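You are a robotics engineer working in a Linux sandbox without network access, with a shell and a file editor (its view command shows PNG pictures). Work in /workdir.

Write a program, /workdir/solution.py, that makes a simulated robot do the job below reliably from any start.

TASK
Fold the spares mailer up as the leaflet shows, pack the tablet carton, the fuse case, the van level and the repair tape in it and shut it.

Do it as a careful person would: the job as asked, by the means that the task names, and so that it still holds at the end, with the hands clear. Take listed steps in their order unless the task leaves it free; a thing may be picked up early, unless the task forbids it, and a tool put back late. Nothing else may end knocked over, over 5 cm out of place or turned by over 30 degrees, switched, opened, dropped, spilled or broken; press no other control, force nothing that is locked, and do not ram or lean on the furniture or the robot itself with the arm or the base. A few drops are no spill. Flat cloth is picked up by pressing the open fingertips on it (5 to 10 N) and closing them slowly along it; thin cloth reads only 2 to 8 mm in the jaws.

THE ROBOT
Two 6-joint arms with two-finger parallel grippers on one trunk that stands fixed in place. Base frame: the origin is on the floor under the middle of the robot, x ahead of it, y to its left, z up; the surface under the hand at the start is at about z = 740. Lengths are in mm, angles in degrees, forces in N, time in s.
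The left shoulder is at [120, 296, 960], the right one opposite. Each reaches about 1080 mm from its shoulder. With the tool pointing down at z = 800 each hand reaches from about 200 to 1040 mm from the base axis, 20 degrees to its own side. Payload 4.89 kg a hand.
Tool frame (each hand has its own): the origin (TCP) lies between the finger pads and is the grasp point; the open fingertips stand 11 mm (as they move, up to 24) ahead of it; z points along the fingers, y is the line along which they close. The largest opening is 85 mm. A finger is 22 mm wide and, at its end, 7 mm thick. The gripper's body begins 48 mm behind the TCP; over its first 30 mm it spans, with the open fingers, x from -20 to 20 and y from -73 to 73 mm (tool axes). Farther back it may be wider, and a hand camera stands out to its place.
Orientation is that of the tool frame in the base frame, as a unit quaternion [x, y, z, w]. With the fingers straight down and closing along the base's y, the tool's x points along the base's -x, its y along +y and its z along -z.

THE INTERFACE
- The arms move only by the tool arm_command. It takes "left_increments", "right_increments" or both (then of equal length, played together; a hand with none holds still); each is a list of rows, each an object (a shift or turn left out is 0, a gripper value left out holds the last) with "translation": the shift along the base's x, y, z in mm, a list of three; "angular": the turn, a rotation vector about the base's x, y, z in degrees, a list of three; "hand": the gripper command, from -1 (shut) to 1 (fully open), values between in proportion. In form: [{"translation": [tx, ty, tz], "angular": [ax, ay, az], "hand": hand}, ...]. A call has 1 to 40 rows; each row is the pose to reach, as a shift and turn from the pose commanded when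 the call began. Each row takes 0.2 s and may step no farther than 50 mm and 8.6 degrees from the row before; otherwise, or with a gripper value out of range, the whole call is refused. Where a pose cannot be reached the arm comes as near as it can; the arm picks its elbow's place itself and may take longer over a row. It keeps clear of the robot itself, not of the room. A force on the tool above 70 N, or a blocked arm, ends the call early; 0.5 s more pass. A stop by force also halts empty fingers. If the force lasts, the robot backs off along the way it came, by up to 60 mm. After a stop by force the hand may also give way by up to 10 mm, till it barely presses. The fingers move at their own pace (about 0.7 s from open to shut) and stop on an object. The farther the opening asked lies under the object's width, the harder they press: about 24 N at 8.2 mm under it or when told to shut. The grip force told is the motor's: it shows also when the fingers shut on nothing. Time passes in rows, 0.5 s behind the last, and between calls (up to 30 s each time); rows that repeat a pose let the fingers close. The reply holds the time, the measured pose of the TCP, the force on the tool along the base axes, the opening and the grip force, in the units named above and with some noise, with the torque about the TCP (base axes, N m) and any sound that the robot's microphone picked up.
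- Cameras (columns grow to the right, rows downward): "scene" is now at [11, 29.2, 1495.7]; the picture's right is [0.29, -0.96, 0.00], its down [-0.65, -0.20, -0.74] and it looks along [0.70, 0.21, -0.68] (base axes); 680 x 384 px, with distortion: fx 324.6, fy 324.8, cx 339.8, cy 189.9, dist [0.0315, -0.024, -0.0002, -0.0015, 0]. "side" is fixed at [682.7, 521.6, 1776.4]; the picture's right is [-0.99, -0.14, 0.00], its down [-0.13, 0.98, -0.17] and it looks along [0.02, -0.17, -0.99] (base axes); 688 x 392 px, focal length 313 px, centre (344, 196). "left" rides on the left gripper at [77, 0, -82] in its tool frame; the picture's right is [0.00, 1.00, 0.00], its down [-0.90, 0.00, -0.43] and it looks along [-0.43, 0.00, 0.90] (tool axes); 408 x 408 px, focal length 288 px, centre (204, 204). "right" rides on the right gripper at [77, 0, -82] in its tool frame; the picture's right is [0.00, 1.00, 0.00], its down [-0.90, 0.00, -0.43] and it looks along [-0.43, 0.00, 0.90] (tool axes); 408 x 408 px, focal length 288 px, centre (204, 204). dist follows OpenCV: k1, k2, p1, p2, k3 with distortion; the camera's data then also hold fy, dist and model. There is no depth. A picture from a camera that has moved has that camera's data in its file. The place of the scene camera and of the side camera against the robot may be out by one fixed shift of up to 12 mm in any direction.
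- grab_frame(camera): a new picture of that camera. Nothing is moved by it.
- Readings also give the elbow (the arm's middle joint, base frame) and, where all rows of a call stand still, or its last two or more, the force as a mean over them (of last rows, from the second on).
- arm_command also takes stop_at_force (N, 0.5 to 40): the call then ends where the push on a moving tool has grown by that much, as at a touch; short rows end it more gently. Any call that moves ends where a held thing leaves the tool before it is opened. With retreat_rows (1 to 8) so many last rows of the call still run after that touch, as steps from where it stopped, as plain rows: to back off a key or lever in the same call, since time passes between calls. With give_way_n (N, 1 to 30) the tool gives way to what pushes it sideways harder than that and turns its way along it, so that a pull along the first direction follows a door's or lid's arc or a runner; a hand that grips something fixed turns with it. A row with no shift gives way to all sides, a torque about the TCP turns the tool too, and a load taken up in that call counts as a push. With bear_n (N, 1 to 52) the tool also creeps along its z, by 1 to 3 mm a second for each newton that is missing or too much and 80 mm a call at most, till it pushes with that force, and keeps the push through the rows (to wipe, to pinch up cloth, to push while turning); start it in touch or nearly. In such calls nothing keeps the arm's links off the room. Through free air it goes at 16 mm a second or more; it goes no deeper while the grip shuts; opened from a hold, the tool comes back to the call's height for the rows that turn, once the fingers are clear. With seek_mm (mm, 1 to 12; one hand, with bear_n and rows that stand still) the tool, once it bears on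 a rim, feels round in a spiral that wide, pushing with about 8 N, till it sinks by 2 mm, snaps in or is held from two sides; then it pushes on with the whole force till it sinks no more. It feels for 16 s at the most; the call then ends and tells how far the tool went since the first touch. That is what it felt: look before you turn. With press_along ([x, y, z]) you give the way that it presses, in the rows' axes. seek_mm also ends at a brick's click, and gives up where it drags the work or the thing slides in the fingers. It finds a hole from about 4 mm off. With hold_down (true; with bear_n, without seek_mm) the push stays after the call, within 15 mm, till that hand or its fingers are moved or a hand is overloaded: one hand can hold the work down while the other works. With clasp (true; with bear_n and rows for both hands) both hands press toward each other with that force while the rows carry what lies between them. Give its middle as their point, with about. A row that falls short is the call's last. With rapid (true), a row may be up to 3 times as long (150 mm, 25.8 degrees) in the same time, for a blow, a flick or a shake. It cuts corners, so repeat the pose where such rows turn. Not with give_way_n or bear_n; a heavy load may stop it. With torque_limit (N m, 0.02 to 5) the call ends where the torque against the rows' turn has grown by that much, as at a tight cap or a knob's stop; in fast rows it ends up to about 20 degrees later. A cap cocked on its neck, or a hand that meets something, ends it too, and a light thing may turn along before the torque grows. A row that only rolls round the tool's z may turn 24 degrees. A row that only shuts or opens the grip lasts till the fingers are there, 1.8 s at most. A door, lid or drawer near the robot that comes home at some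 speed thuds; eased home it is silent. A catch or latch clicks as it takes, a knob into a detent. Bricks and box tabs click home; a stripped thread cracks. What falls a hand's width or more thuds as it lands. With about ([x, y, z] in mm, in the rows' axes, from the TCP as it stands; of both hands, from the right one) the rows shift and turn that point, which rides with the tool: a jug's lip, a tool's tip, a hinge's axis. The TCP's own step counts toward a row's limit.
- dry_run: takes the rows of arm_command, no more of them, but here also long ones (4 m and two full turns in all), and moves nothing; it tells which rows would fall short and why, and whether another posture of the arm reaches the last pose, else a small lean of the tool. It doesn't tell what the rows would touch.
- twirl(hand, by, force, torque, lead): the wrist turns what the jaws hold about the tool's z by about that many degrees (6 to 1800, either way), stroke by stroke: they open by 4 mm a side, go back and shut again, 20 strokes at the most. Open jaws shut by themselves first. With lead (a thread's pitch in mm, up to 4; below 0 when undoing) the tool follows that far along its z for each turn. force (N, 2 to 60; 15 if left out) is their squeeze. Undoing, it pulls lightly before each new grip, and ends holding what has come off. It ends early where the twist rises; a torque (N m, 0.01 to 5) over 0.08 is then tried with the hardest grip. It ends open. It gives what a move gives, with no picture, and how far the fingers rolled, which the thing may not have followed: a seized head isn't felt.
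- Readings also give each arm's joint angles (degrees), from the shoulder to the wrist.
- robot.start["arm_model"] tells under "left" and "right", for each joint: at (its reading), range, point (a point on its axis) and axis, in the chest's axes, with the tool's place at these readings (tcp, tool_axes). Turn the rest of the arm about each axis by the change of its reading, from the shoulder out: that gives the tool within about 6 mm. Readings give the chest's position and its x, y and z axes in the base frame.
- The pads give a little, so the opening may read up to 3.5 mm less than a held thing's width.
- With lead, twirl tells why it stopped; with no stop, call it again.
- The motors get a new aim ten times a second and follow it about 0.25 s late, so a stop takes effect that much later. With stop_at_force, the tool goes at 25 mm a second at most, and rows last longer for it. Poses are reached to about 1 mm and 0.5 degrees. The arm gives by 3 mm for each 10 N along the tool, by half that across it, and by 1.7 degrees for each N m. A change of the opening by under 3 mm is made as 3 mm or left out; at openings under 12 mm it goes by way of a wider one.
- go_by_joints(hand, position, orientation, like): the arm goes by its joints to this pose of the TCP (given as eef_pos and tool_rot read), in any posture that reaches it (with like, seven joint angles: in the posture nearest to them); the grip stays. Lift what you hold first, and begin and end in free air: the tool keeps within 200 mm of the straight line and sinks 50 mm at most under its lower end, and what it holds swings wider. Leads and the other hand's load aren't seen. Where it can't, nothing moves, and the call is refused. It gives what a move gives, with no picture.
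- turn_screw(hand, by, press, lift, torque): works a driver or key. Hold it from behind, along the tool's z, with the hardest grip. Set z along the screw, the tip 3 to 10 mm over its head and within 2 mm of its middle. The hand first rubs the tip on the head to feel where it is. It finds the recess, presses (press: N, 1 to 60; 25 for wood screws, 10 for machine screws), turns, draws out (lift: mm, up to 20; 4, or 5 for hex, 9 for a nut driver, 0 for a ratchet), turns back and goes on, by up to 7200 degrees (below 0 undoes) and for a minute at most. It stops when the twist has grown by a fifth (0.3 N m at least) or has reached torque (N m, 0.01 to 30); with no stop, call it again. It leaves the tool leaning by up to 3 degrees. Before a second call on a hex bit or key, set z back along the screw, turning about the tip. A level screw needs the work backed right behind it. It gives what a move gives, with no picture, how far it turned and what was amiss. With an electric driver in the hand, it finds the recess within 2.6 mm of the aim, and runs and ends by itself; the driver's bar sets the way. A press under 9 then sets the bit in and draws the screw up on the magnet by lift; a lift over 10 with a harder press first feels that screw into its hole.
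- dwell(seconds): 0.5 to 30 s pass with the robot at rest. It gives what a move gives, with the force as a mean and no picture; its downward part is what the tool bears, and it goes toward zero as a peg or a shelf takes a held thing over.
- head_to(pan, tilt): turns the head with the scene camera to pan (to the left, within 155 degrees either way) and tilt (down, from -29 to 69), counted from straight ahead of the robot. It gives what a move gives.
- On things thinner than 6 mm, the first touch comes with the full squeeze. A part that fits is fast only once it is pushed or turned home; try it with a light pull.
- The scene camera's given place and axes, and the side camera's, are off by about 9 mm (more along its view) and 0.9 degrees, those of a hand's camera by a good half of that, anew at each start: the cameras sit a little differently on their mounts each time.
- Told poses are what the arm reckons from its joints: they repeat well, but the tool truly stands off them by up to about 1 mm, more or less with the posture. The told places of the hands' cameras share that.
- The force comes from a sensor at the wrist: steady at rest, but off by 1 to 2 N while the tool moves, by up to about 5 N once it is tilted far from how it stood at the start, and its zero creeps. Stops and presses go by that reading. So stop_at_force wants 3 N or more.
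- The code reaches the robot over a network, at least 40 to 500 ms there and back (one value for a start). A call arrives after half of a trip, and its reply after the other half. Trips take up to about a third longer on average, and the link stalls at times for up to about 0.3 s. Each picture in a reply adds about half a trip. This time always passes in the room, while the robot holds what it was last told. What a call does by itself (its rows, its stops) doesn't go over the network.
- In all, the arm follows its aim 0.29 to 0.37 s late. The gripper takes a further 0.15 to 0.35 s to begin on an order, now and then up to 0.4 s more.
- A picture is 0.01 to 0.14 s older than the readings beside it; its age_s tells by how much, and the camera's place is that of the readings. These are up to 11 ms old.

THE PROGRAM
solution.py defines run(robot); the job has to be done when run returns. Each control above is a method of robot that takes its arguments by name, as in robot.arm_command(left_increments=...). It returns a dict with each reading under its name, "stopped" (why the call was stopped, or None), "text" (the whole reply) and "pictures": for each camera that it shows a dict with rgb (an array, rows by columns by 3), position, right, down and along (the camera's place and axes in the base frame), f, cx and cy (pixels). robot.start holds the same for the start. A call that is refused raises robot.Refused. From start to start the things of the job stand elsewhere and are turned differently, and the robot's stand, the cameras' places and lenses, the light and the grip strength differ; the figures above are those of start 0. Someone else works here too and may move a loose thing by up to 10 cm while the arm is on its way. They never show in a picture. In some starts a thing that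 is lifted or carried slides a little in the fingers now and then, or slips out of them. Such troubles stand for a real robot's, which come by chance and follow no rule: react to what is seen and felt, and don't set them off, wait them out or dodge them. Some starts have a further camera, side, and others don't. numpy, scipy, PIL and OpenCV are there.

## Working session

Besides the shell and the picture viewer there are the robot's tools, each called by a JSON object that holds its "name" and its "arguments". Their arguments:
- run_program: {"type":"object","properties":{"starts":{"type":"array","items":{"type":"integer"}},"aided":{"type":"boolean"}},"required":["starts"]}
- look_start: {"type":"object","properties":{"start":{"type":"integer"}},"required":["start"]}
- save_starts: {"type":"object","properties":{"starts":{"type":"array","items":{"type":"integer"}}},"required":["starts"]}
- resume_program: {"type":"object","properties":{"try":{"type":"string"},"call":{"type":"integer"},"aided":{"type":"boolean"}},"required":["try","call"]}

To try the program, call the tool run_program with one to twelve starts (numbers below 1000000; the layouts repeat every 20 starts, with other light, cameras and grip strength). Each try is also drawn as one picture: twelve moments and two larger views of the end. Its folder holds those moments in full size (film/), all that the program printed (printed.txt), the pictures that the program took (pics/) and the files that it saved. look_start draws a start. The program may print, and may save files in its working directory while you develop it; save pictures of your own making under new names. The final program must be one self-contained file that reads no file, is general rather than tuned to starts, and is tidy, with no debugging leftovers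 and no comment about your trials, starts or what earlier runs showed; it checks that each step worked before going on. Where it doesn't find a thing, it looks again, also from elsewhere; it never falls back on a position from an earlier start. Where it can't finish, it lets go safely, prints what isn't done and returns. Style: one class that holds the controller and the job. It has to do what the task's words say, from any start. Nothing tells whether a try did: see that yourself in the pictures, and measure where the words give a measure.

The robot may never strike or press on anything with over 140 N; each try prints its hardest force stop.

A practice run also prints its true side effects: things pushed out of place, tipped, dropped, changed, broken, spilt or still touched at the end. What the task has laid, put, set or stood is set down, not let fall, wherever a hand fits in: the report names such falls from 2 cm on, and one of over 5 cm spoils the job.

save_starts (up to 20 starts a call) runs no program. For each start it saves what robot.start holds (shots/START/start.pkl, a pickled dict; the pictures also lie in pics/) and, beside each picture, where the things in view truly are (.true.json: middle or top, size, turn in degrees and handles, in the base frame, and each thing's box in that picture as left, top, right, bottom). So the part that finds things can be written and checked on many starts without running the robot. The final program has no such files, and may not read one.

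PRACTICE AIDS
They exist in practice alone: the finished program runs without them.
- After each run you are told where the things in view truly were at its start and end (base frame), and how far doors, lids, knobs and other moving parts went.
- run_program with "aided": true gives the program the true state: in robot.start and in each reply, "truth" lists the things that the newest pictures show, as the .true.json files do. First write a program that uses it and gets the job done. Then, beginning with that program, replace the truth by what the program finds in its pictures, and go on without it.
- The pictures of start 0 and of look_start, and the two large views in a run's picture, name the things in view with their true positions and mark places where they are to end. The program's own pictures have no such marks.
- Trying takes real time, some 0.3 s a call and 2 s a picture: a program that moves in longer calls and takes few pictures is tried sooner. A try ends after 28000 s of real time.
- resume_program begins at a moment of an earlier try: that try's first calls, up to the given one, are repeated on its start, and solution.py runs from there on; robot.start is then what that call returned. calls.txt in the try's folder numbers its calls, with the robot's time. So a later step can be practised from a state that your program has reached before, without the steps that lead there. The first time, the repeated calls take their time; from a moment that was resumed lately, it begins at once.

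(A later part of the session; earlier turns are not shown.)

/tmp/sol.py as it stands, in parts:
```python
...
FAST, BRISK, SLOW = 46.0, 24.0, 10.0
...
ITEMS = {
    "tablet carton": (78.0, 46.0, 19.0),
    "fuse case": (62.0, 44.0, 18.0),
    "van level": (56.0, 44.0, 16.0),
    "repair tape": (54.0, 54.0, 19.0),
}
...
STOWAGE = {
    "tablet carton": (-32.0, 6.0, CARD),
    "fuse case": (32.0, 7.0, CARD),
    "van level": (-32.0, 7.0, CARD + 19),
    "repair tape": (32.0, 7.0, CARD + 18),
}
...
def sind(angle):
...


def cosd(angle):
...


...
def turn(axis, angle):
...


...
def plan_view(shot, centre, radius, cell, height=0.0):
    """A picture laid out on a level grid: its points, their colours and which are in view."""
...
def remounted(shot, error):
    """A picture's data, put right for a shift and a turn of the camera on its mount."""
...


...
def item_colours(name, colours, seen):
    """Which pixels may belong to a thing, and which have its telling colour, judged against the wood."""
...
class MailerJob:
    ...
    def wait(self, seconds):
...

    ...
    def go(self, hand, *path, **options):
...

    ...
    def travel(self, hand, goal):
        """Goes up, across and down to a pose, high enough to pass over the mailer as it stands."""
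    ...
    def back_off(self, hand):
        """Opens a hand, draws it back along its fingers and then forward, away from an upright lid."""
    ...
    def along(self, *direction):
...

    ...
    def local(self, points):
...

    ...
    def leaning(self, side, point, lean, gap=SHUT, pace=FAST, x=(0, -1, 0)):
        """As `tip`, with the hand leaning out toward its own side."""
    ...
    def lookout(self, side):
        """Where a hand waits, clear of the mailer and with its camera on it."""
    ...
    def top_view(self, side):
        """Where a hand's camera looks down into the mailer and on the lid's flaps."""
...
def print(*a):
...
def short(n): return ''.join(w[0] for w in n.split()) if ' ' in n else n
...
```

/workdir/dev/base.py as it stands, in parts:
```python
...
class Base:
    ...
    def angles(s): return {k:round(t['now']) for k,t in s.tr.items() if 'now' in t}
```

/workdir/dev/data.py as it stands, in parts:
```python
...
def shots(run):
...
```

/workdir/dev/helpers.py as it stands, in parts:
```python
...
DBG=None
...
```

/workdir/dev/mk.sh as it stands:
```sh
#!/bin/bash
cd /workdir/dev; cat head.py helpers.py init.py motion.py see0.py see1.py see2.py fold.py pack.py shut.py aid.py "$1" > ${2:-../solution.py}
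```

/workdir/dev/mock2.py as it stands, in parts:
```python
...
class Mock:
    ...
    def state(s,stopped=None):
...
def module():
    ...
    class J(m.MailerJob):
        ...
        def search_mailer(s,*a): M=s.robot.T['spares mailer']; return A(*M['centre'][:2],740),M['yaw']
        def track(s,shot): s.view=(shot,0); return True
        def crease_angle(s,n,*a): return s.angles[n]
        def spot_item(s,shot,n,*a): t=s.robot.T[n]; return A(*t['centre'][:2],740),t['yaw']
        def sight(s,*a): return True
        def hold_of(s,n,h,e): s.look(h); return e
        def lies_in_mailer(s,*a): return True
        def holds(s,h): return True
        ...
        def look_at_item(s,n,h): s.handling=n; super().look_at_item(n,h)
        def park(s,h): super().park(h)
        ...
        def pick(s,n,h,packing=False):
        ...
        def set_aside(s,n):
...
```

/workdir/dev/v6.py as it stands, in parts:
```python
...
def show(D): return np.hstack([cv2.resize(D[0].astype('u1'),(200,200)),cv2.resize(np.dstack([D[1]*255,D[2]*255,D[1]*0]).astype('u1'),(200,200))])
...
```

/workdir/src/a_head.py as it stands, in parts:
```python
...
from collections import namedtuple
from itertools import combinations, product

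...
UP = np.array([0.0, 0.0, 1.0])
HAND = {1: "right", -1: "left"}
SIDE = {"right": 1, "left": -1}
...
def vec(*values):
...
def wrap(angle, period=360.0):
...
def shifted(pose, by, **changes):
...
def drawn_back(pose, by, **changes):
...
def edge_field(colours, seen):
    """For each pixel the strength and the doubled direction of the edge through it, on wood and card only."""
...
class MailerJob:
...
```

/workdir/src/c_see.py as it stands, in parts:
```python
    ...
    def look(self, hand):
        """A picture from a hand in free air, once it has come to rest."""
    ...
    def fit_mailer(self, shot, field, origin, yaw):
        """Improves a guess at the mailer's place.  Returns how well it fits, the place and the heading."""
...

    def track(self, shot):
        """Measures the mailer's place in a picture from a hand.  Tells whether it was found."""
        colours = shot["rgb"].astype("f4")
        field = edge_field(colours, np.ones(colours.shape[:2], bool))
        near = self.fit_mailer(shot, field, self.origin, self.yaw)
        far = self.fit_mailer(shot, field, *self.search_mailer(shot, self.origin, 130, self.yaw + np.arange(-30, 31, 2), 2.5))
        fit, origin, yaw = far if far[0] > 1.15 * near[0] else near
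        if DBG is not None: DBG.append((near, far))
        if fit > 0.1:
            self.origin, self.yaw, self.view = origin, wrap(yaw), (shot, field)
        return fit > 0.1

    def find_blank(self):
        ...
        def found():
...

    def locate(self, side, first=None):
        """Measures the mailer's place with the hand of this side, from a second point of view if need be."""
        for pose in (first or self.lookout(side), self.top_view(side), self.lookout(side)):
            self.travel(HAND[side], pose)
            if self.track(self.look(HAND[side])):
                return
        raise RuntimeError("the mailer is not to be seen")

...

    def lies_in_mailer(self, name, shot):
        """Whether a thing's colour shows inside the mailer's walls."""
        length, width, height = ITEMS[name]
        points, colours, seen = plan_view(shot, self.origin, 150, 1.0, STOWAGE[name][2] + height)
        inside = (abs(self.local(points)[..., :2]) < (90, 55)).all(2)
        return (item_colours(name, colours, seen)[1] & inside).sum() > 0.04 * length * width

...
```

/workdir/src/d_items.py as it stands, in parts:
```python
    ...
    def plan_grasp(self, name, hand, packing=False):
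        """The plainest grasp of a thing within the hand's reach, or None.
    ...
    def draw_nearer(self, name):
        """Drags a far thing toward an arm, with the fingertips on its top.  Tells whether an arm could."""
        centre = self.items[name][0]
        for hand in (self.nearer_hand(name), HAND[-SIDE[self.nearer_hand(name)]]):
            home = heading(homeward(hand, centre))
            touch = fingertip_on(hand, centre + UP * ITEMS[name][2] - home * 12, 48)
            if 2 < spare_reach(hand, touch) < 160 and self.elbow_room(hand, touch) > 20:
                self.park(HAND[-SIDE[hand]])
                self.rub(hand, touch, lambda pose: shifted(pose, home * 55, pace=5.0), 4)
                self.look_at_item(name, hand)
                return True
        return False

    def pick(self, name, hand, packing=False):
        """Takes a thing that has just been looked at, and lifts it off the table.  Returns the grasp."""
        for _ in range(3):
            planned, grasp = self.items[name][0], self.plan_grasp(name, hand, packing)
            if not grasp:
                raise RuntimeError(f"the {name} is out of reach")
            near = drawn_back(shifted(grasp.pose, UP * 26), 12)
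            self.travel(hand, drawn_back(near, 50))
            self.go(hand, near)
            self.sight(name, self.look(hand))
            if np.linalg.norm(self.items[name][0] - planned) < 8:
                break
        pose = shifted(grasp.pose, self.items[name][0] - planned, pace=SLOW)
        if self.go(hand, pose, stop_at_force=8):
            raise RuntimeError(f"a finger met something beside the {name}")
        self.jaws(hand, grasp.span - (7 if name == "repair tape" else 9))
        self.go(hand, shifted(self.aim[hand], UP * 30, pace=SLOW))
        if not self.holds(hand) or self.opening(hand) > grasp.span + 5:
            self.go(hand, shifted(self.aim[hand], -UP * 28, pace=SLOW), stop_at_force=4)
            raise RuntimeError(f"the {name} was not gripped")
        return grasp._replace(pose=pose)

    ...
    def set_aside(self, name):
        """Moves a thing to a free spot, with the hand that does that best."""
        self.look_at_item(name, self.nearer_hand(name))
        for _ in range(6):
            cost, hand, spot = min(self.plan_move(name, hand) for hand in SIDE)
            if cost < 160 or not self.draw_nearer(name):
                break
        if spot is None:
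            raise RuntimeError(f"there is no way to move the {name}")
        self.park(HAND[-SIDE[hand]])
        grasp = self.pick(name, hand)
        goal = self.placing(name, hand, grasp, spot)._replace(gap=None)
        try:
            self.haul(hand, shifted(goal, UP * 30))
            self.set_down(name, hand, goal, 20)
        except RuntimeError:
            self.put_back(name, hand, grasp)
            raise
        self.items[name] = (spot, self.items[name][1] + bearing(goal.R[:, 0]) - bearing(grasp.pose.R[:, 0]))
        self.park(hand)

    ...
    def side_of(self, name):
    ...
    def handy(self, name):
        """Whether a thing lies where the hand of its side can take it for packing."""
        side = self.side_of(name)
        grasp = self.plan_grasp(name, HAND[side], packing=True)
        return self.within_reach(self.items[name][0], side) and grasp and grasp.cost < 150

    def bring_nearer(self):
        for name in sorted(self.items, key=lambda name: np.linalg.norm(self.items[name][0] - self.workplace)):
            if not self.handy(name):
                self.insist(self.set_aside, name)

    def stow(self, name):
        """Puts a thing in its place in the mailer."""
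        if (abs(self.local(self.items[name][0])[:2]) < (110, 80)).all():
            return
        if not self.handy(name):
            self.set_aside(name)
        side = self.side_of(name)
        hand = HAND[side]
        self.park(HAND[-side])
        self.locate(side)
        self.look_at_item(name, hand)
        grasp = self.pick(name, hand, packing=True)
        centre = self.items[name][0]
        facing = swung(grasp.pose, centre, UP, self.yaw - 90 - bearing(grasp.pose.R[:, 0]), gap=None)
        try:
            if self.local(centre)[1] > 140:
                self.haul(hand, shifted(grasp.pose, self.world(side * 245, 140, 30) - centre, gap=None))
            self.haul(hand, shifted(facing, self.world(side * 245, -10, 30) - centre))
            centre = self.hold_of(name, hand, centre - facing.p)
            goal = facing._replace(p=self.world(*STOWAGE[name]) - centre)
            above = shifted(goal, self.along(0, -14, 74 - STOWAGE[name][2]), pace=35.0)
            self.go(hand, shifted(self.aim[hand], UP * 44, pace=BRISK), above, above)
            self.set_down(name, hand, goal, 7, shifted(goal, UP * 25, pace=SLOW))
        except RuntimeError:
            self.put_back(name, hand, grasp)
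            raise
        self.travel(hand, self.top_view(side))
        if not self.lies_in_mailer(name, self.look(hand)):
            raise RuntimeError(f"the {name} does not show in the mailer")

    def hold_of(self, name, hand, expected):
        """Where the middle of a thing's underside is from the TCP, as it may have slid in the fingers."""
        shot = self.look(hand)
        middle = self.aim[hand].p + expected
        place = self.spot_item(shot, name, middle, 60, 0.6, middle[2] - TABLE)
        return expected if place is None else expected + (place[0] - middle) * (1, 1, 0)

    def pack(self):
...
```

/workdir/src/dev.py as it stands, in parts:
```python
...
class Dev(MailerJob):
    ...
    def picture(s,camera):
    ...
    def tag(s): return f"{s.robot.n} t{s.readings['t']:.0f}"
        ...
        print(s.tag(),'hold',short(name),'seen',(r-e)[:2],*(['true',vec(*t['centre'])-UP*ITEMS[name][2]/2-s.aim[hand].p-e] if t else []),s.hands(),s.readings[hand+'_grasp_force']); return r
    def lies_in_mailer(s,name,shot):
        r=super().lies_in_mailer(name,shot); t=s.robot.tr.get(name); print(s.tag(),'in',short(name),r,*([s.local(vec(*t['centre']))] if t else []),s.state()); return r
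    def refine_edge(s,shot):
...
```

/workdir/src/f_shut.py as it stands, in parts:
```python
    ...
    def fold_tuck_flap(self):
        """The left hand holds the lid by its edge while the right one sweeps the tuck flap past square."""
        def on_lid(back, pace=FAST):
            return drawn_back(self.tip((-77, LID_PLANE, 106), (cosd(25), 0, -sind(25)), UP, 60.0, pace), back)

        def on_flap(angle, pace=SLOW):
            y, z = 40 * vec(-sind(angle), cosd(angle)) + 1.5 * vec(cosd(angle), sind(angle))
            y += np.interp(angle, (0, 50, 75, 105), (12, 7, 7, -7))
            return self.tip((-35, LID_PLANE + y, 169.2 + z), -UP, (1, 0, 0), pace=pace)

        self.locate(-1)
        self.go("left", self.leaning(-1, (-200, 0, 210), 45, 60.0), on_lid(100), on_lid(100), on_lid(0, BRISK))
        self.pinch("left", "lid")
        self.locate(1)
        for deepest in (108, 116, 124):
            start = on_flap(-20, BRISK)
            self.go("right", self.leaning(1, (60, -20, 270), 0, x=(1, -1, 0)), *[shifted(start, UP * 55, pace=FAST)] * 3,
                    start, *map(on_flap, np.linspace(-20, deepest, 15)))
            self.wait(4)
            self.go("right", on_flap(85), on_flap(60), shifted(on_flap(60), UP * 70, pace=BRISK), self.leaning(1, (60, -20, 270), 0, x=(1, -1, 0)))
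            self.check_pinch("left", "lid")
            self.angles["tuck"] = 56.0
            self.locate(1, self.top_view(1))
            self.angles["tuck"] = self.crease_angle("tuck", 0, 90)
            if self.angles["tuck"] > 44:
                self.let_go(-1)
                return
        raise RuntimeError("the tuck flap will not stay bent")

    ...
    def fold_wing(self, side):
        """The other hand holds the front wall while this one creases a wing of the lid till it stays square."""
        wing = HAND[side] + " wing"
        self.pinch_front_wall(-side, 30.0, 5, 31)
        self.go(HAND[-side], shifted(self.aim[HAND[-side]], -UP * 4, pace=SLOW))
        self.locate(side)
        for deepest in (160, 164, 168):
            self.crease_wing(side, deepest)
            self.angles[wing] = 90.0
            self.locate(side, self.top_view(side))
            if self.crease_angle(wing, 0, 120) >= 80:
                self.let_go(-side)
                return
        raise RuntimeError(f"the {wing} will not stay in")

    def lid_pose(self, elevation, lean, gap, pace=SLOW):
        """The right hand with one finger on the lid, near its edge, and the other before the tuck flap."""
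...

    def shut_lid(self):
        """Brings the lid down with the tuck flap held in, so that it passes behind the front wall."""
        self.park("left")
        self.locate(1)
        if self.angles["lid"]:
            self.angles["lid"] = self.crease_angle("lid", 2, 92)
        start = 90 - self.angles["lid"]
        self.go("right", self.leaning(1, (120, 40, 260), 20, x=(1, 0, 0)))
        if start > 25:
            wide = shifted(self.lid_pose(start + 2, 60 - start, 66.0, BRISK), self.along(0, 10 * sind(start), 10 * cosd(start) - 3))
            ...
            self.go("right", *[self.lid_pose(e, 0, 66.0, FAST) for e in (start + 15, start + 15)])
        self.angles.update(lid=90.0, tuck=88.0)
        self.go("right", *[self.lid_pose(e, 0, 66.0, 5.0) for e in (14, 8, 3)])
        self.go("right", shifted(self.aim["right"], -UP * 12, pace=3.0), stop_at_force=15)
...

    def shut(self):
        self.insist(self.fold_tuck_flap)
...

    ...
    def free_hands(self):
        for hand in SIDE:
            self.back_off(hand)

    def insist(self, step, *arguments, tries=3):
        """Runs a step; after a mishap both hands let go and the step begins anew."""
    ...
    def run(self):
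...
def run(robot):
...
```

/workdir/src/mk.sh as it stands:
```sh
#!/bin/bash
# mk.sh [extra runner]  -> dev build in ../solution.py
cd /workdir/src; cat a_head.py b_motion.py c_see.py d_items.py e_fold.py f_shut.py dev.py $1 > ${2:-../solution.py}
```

```bash
cd /workdir/dev; grep -h "False" ../runs/025_*/log.txt | cut -c1-120; cat > /tmp/t.py <<'E'
import sys; sys.path.insert(0,'/workdir/dev')
import mock2,data,numpy as np
m=mock2.module()
for run in('025_start60','025_start62','025_start69'):
    for s in data.shots(run):
        if s['caller'][:2]==['look','stow'] or s['caller'][:3]==['look','locate','stow']:
            shot=m.remounted(data.pic(s),np.array(s['mounts'][s['camera']])); o=np.array(s['origin']); R=m.turn(m.UP,s['yaw']); out=[]
            for name,(l,w,h) in m.ITEMS.items():
                p,c,seen=m.plan_view(shot,o,150,1.0,m.STOWAGE[name][2]+h); ins=(abs(((p-o)@R)[...,:2])<(90,55)).all(2)
                b,k=m.item_colours(name,c,seen); out.append('%s %.2f/%.2f'%(m.short(name),(k&ins).sum()/l/w,(b&ins).sum()/l/w))
            print(run,s['n'],s['camera'],s['caller'][1],list(s['items'])[0],out)
E
python3 /tmp/t.py
```

```text
379 t899 track r False 0.08/0.08 moved 0 off [   2.4 -113.9] -0.2 tilt 0 rw=93 lid=53 tuck=26
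407 t789 track r False 0.06/0.08 moved 0 off [   0.7 -109.7] -0.1 tilt 0 lid=52 tuck=25
92 t162 sight rt False [25.9 87.5] -55
239 t526 sight tc False [ 1.5 -1.4] -1
025_start60 205 left locate tablet carton ['tc 0.00/0.00', 'fc 0.00/0.00', 'vl 0.00/0.00', 'rt 0.00/0.00']
025_start60 226 left stow tablet carton ['tc 0.39/1.14', 'fc 0.00/0.00', 'vl 0.00/0.00', 'rt 0.00/0.00']
025_start60 229 left locate fuse case ['tc 0.36/1.16', 'fc 0.00/0.00', 'vl 0.00/0.00', 'rt 0.00/0.00']
025_start60 250 left stow fuse case ['tc 0.38/1.22', 'fc 0.88/1.02', 'vl 0.02/0.02', 'rt 0.03/0.03']
025_start60 254 right locate van level ['tc 0.43/1.18', 'fc 0.80/0.99', 'vl 0.02/0.03', 'rt 0.03/0.03']
025_start60 275 right stow van level ['tc 0.09/0.34', 'fc 0.87/0.99', 'vl 0.84/1.07', 'rt 0.03/0.04']
025_start60 278 right locate repair tape ['tc 0.09/0.38', 'fc 0.95/1.10', 'vl 0.96/1.17', 'rt 0.03/0.04']
025_start60 303 right stow repair tape ['tc 0.09/0.29', 'fc 0.33/0.43', 'vl 0.84/1.08', 'rt 0.63/0.73']
025_start62 236 left locate tablet carton ['tc 0.00/0.00', 'fc 0.00/0.00', 'vl 0.00/0.00', 'rt 0.00/0.00']
025_start62 257 left stow tablet carton ['tc 0.40/1.12', 'fc 0.00/0.00', 'vl 0.00/0.00', 'rt 0.00/0.00']
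025_start62 260 left locate fuse case ['tc 0.37/1.18', 'fc 0.00/0.00', 'vl 0.00/0.00', 'rt 0.00/0.00']
025_start62 281 left stow fuse case ['tc 0.40/1.20', 'fc 0.88/1.03', 'vl 0.02/0.02', 'rt 0.02/0.03']
025_start62 285 right locate van level ['tc 0.43/1.22', 'fc 0.83/1.03', 'vl 0.02/0.02', 'rt 0.03/0.03']
025_start62 306 right stow van level ['tc 0.10/0.36', 'fc 0.85/1.01', 'vl 1.03/1.15', 'rt 0.03/0.03']
025_start62 309 right locate repair tape ['tc 0.11/0.37', 'fc 0.92/1.06', 'vl 1.20/1.31', 'rt 0.03/0.04']
025_start62 330 right stow repair tape ['tc 0.10/0.31', 'fc 0.35/0.46', 'vl 1.03/1.16', 'rt 0.65/0.74']
025_start69 232 right locate tablet carton ['tc 0.00/0.00', 'fc 0.00/0.00', 'vl 0.00/0.00', 'rt 0.00/0.00']
025_start69 252 right stow tablet carton ['tc 0.40/1.18', 'fc 0.00/0.00', 'vl 0.00/0.00', 'rt 0.00/0.00']
025_start69 256 left locate fuse case ['tc 0.35/1.15', 'fc 0.00/0.00', 'vl 0.00/0.00', 'rt 0.00/0.00']
025_start69 277 left stow fuse case ['tc 0.40/1.17', 'fc 0.91/1.04', 'vl 0.02/0.02', 'rt 0.03/0.03']
025_start69 281 right locate van level ['tc 0.40/1.27', 'fc 0.83/1.04', 'vl 0.01/0.02', 'rt 0.03/0.03']
025_start69 301 right stow van level ['tc 0.08/0.38', 'fc 0.88/1.04', 'vl 0.65/1.02', 'rt 0.02/0.04']
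025_start69 304 right locate repair tape ['tc 0.08/0.35', 'fc 0.95/1.25', 'vl 0.93/1.20', 'rt 0.03/0.04']
025_start69 324 right stow repair tape ['tc 0.08/0.29', 'fc 0.32/0.47', 'vl 0.66/1.00', 'rt 0.61/0.71']
```

```bash
cd /workdir; python3 - <<'E'
def sub(p,a,b,n=1):
    p='/workdir/'+p; s=open(p).read(); assert s.count(a)>=1,(p,a); open(p,'w').write(s.replace(a,b))
sub('src/c_see.py','''    def track(self, shot):
        """Measures the mailer's place in a picture from a hand.  Tells whether it was found."""
        colours = shot["rgb"].astype("f4")
        field = edge_field(colours, np.ones(colours.shape[:2], bool))
        near = self.fit_mailer(shot, field, self.origin, self.yaw)
        far = self.fit_mailer(shot, field, *self.search_mailer(shot, self.origin, 130, self.yaw + np.arange(-30, 31, 2), 2.5))
        fit, origin, yaw = far if far[0] > 1.15 * near[0] else near
        if DBG is not None: DBG.append((near, far))
        if fit > 0.1:
            self.origin, self.yaw, self.view = origin, wrap(yaw), (shot, field)
        return fit > 0.1
''','''    def best_fit(self, shot, field):
        """As `fit_mailer`, from where the mailer was last or, if that is clearly better, from a search round there."""
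        near = self.fit_mailer(shot, field, self.origin, self.yaw)
        far = self.fit_mailer(shot, field, *self.search_mailer(shot, self.origin, 130, self.yaw + np.arange(-30, 31, 2), 2.5))
        return far if far[0] > 1.15 * near[0] else near

    def track(self, shot, shapes=({},)):
        """Measures the mailer's place, and which of some shapes it has, in a picture.  Tells whether it was found."""
        colours = shot["rgb"].astype("f4")
        field, fits = edge_field(colours, np.ones(colours.shape[:2], bool)), []
        for self.angles in [{**self.angles, **shape} for shape in shapes]:
            fits.append((*self.best_fit(shot, field), self.angles))
        fit, origin, yaw, self.angles = max(fits, key=lambda found: found[0])
        if fit > 0.1:
            self.origin, self.yaw, self.view = origin, wrap(yaw), (shot, field)
        return fit > 0.1
''')
sub('src/c_see.py','''    def locate(self, side, first=None):''','''    def locate(self, side, first=None, shapes=({},)):''')
sub('src/c_see.py','''            if self.track(self.look(HAND[side])):
''','''            if self.track(self.look(HAND[side]), shapes):
''')
sub('src/c_see.py','''& inside).sum() > 0.04 * length * width''','''& inside).sum() > 0.15 * length * width''')
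sub('src/c_see.py','''    def lies_in_mailer(self, name, shot):
        """Whether a thing's colour shows inside the mailer's walls."""
        length, width, height = ITEMS[name]
        points, colours, seen = plan_view(shot, ''','''    def lies_in_mailer(self, name):
        """Whether a thing's colour shows inside the mailer's walls, in the picture in which that was last found."""
        length, width, height = ITEMS[name]
        points, colours, seen = plan_view(self.view[0], ''')
sub('src/d_items.py','''        for _ in range(3):
            planned, grasp = self.items[name][0], self.plan_grasp(name, hand, packing)
            if not grasp:
                raise RuntimeError(f"the {name} is out of reach")
            near = drawn_back(shifted(grasp.pose, UP * 26), 12)
            self.travel(hand, drawn_back(near, 50))
            self.go(hand, near)
            self.sight(name, self.look(hand))
            if np.linalg.norm(self.items[name][0] - planned) < 8:
                break
        pose =''','''        missed = False
        for _ in range(5):
            planned, grasp = self.items[name][0], self.plan_grasp(name, hand, packing)
            if not grasp:
                raise RuntimeError(f"the {name} is out of reach")
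            near = drawn_back(shifted(grasp.pose, UP * 26), 12)
            self.park(HAND[-SIDE[hand]])
            self.travel(hand, drawn_back(near, 50))
            self.go(hand, near)
            # From so near, the fingers may hide its outline: a look from above then has to do.
            missed = not self.sight(name, self.look(hand)) and not missed
            if missed:
                self.look_at_item(name, hand)
            elif np.linalg.norm(self.items[name][0] - planned) < 8:
                break
        else:
            raise RuntimeError(f"the {name} does not lie still")
        pose =''')
sub('src/d_items.py','''        self.park(HAND[-SIDE[hand]])
        grasp = self.pick(name, hand)
''','''        grasp = self.pick(name, hand)
''')
sub('src/d_items.py','''        if (abs(self.local(self.items[name][0])[:2]) < (110, 80)).all():
            return
        if not self.handy(name):
            self.set_aside(name)
        side = self.side_of(name)
        hand = HAND[side]
        self.park(HAND[-side])
        self.locate(side)
        self.look_at_item(name, hand)
''','''        side = self.side_of(name)
        hand = HAND[side]
        self.park(HAND[-side])
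        self.locate(side)
        if self.lies_in_mailer(name):
            return
        self.look_at_item(name, hand)
        if not self.handy(name):
            self.set_aside(name)
            raise RuntimeError(f"the {name} had to be moved first")
        if self.side_of(name) != side:
            raise RuntimeError(f"the {name} lies on the other side now")
''')
sub('src/d_items.py','''        self.travel(hand, self.top_view(side))
        if not self.lies_in_mailer(name, self.look(hand)):
''','''        self.locate(side, self.top_view(side))
        if not self.lies_in_mailer(name):
''')
sub('src/d_items.py','''        return expected if place is None else expected + (place[0] - middle) * (1, 1, 0)
''','''        slid = np.zeros(3) if place is None else (place[0] - middle) * (1, 1, 0)
        return expected + slid * (np.linalg.norm(slid) > 5)
''')
sub('src/d_items.py','tries=5','tries=6')
sub('src/f_shut.py','''        self.locate(1)
        if self.angles["lid"]:
            self.angles["lid"] = self.crease_angle("lid", 2, 92)
        start = 90 - self.angles["lid"]
''','''        self.measure_lid()
        start = 90 - self.angles["lid"]
''')
sub('src/f_shut.py','''        self.angles.update(lid=90.0, tuck=88.0)
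''','')
sub('src/f_shut.py','''        self.locate(1)
        if self.crease_angle("lid", 2, 96) < 82:
''','''        self.measure_lid()
        if self.angles["lid"] < 86:
''')
sub('src/f_shut.py','''    def shut_lid(self):''','''    def measure_lid(self):
        """Measures the lid's angle, beginning with whichever fits best of an upright, a half-open and a shut one."""
        for _ in range(3):
            before = self.origin
            self.locate(1, shapes=[{"lid": lid, "tuck": tuck} for lid, tuck in ((0, 58), (28, 62), (54, 66), (72, 88), (90, 88))])
            if np.linalg.norm(self.origin - before) < 25:
                break
        self.angles["lid"] = self.crease_angle("lid", max(0, self.angles["lid"] - 16), min(94, self.angles["lid"] + 16))

    def shut_lid(self):''')
sub('src/f_shut.py','''        for hand in SIDE:
            self.back_off(hand)
''','''        for hand in SIDE:
            with suppress(RuntimeError):
                self.back_off(hand)
''')
sub('src/a_head.py','from itertools','from contextlib import suppress\nfrom itertools')
sub('src/dev.py','''    def track(s,shot):
        global DBG; DBG=[]; o=s.origin; r=super().track(shot); n,f=DBG[0]
        print(s.tag(),'track',s.shots[-1]['camera'][0],r,'%.2f/%.2f'%(n[0],f[0]),''','''    def best_fit(s,*a):
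        r=super().best_fit(*a); s.fits.append('%.2f'%r[0]); return r
    def track(s,shot,*a):
        s.fits=[]; o=s.origin; r=super().track(shot,*a)
        print(s.tag(),'track',s.shots[-1]['camera'][0],r,'/'.join(s.fits),''')
sub('src/dev.py','''    def lies_in_mailer(s,name,shot):
        r=super().lies_in_mailer(name,shot); t=s.robot.tr.get(name); print(s.tag(),'in',short(name),r,*([s.local(vec(*t['centre']))] if t else []),s.state()); return r''','''    def lies_in_mailer(s,name):
        r=super().lies_in_mailer(name); t=s.robot.tr.get(name)
        if r: print(s.tag(),'in',short(name),r,*([s.local(vec(*t['centre']))] if t else []))
        return r''')
sub('dev/mock2.py','''def track(s,shot): s.view=(shot,0); return True''','''def track(s,shot,shapes=0):
            s.view=(shot,0)
            if shapes and len(shapes)>1: s.angles.update(shapes[-1] if getattr(s,'lidn',0) else shapes[0]); s.lidn=1
            return True''')
sub('dev/mock2.py','''def lies_in_mailer(s,*a): return True''','''def lies_in_mailer(s,n): s.inn=not getattr(s,'inn',True); return s.inn''')
E
cd dev; python3 mock2.py 1 2 | cut -c1-250; cat > /tmp/t.py <<'E'
import sys,time; sys.path.insert(0,'/workdir/dev')
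import mock2,data,numpy as np
m=mock2.module(); j=data.job(m)
SH=[{"lid": lid, "tuck": tuck} for lid, tuck in ((0, 58), (28, 62), (54, 66), (72, 88), (90, 88))]
for run,lo in(('025_start60',360),('025_start62',394),('025_start69',389),('026_start62',60),('020_start4',99)):
    for s in data.shots(run):
        if s['n']>=lo and s['camera']!='scene' and (run[:3]!='020' or s['n']>125 or s['camera']=='left' and s['n']<101):
            shot=m.remounted(data.pic(s),np.array(s.get('mounts',{}).get(s['camera'],np.zeros(6)))); j.origin=np.array(s['origin']); j.yaw=s['yaw']; j.angles={**dict.fromkeys(m.PANELS,0.),**s['angles']}
            F=[]; bf=m.MailerJob.best_fit
            def f(*a): r=bf(j,*a); F.append(round(r[0],2)); return r
            j.best_fit=f; t=time.time(); r=j.track(shot,SH); T=s['alltruth']
            print(run,s['n'],s['camera'],r,[float(x) for x in F],j.angles['lid'],r and j.crease_angle("lid", max(0, j.angles["lid"] - 16), min(94, j.angles["lid"] + 16)),'true',T['lid']['now'],T['tuck']['now'],j.local(np.array(T['spares mailer']['centre'])),round(time.time()-t,1))
E
python3 /tmp/t.py
```

```text
== start 2
The mailer is folded, packed and shut.
   vl r0/c0->[ 720 -200], rt r0/c0->[ 690 -310], slide 79 clear 153, route 42 [500  30], drag l tc, drag l tc, tc l37/c82->[680 260], fc l22/c28->[790 200] | t 788
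025_start60 366 right True [0.33, 0.26, 0.26, 0.28, 0.33] 90 88.0 true -0.6 29.6 [1.2 0.  1. ] 2.5
025_start60 379 right True [0.06, 0.05, 0.24, 0.18, 0.08] 54 54.0 true 53.0 26.1 [1.3 1.1 1. ] 2.5
025_start60 382 right True [0.13, 0.23, 0.24, 0.22, 0.2] 54 52.0 true 53.0 26.1 [1.5 0.3 1. ] 2.6
025_start62 394 right True [0.32, 0.24, 0.25, 0.25, 0.31] 0 0.0 true -0.4 28.9 [-0.1  0.2  1. ] 2.3
025_start62 407 right True [0.05, 0.06, 0.23, 0.14, 0.08] 54 54.0 true 52.3 24.8 [0.3 0.9 1. ] 2.4
025_start62 410 right True [0.11, 0.18, 0.21, 0.19, 0.17] 54 52.0 true 52.3 24.8 [-0.1  0.6  1. ] 2.4
025_start62 413 right True [0.14, 0.18, 0.25, 0.2, 0.23] 54 54.0 true 52.3 24.8 [ 0.5 -0.   1. ] 2.4
025_start62 425 right True [0.11, 0.14, 0.23, 0.19, 0.16] 54 56.0 true 53.8 25.4 [-0.4  0.4  1. ] 2.4
025_start62 428 right True [0.11, 0.14, 0.23, 0.18, 0.16] 54 56.0 true 53.8 25.4 [-1.   0.1  1. ] 2.4
025_start62 440 right True [0.12, 0.15, 0.23, 0.19, 0.17] 54 56.0 true 54.1 25.0 [-0.3  0.8  1. ] 2.3
025_start69 389 right True [0.24, 0.22, 0.2, 0.21, 0.28] 90 90.0 true 0.2 29.0 [-1.4  0.8  1. ] 2.2
025_start69 402 right True [0.07, 0.06, 0.23, 0.18, 0.13] 54 54.0 true 52.8 26.4 [-1.8  2.1  1. ] 2.2
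026_start62 60 right True [0.35, 0.25, 0.25, 0.26, 0.33] 0 0.0 true -0.5 58.1 [ 0.  -0.3  1. ] 2.1
026_start62 73 right True [0.23, 0.25, 0.26, 0.26, 0.36] 90 92.0 true 91.3 88.3 [0.1 0.  1. ] 2.1
026_start62 76 right True [0.23, 0.19, 0.27, 0.28, 0.36] 90 90.0 true 91.3 88.3 [ 0.3 -0.5  1. ] 2.2
026_start62 79 right True [0.23, 0.25, 0.25, 0.27, 0.36] 90 92.0 true 91.3 88.3 [-0.1  0.   1. ] 2.2
026_start62 83 left True [0.2, 0.18, 0.27, 0.26, 0.35] 90 92.0 true 91.3 88.3 [-0.  -0.1  1. ] 2.2
026_start62 86 left True [0.2, 0.21, 0.21, 0.22, 0.3] 90 92.0 true 91.3 88.3 [0.2 0.4 1. ] 2.2
020_start4 128 left True [0.15, 0.17, 0.21, 0.2, 0.22] 90 92.0 true 91.2 88.3 [7.8 2.2 1. ] 2.2
020_start4 131 left True [0.14, 0.17, 0.21, 0.2, 0.22] 90 92.0 true 91.2 88.3 [7.9 2.1 1. ] 2.1
020_start4 132 right True [0.18, 0.2, 0.17, 0.2, 0.29] 90 88.0 true 91.2 88.3 [-6.  -0.5  1. ] 2.1
```

```bash
cd /workdir; python3 - <<'E'
p='/workdir/src/f_shut.py'; s=open(p).read()
a=s.index('    def measure_lid'); b=s.index('    def shut(self)')
s=s[:a]+'''    def measure_lid(self, view):
        """Measures the lid's angle, beginning with whichever fits best of a few, from upright to shut."""
        self.locate(1, view, [{"lid": lid, "tuck": tuck} for lid, tuck in ((0, 58), (28, 62), (54, 66), (72, 88), (90, 88))])
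        # The rim of the open tray looks much like a shut lid, but the contents show.
        if self.angles["lid"] > 60 and any(map(self.lies_in_mailer, ITEMS)):
            self.angles.update(lid=0, tuck=58)
        self.angles["lid"] = self.crease_angle("lid", max(0, self.angles["lid"] - 16), min(94, self.angles["lid"] + 16))

    def shut_lid(self):
        """Brings the lid down with the tuck flap held in, so that it passes behind the front wall."""
        self.park("left")
        if self.angles["lid"]:
            self.measure_lid(self.lookout(1))
        else:
            self.locate(1)
        start, self.angles["lid"] = 90 - self.angles["lid"], 90.0
        self.go("right", self.leaning(1, (120, 40, 260), 20, x=(1, 0, 0)))
        if start > 25:
            wide = shifted(self.lid_pose(start + 2, 60 - start, 66.0, BRISK), self.along(0, 10 * sind(start), 10 * cosd(start) - 3))
            self.go("right", *[drawn_back(wide, 70, pace=FAST)] * 3, wide, wide,
                    *[self.lid_pose(e, 62 - e, 34.0) for e in np.linspace(start, 22, 17)],
                    *[self.lid_pose(21, lean, gap) for lean, gap in ((30, 40.0), (20, 50.0), (10, 60.0), (0, 66.0))])
        else:
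            self.go("right", *[self.lid_pose(start + 15, 0, 66.0, FAST)] * 2)
        self.go("right", *[self.lid_pose(e, 0, 66.0, 5.0) for e in (14, 8, 3)])
        self.go("right", shifted(self.aim["right"], -UP * 12, pace=3.0), stop_at_force=15)
        self.wait(3)
        self.go("right", shifted(self.aim["right"], UP * 30, pace=SLOW), self.lookout(1))
        self.wait(3)
        for view in (self.lookout, self.top_view):
            self.measure_lid(view(1))
            if self.angles["lid"] < 86:
                raise RuntimeError("the lid will not stay shut")

'''+s[b:]
open(p,'w').write(s)
p='/workdir/dev/mock2.py'; s=open(p).read()
s=s.replace("s.angles.update(shapes[-1] if getattr(s,'lidn',0) else shapes[0]); s.lidn=1","s.angles.update(shapes[-1])").replace("s.inn=not getattr(s,'inn',True); return s.inn","s.inn=not getattr(s,'inn',True); return s.inn and bool(s.items)")
open(p,'w').write(s)
E
cd dev; python3 mock2.py 1 2 4 | cut -c1-250; ../src/mk.sh
```

```text
== start 2
The mailer is folded, packed and shut.
   vl r0/c0->[ 720 -200], rt r0/c0->[ 690 -310], slide 79 clear 153, route 42 [500  30], drag l tc, drag l tc, tc l37/c82->[680 260], fc l22/c28->[790 200] | t 792
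== start 4
      call 123 28 ['fold_ear:1178', 'fold_right_side:1314', 'fold:1333'] {'right leaflet': (13.7, 6)} {}
      call 166 7 ['haul:908', 'stow:1030', 'pack:1053'] {'left BODY': (9.4, 5)} {}
      call 167 1 ['look:492', 'stow:1031', 'pack:1053'] {'left BODY': (9.4, 0)} {}
      call 168 10 ['stow:1034', 'pack:1053'] {'left BODY': (14.8, 0)} {}
The mailer is folded, packed and shut.
   vl l0/c0->[260   0], slide 80 clear 22, route 35 [440 100], tc l43/c49->[800 190], fc l37/c37->[740 -60] | t 753
```

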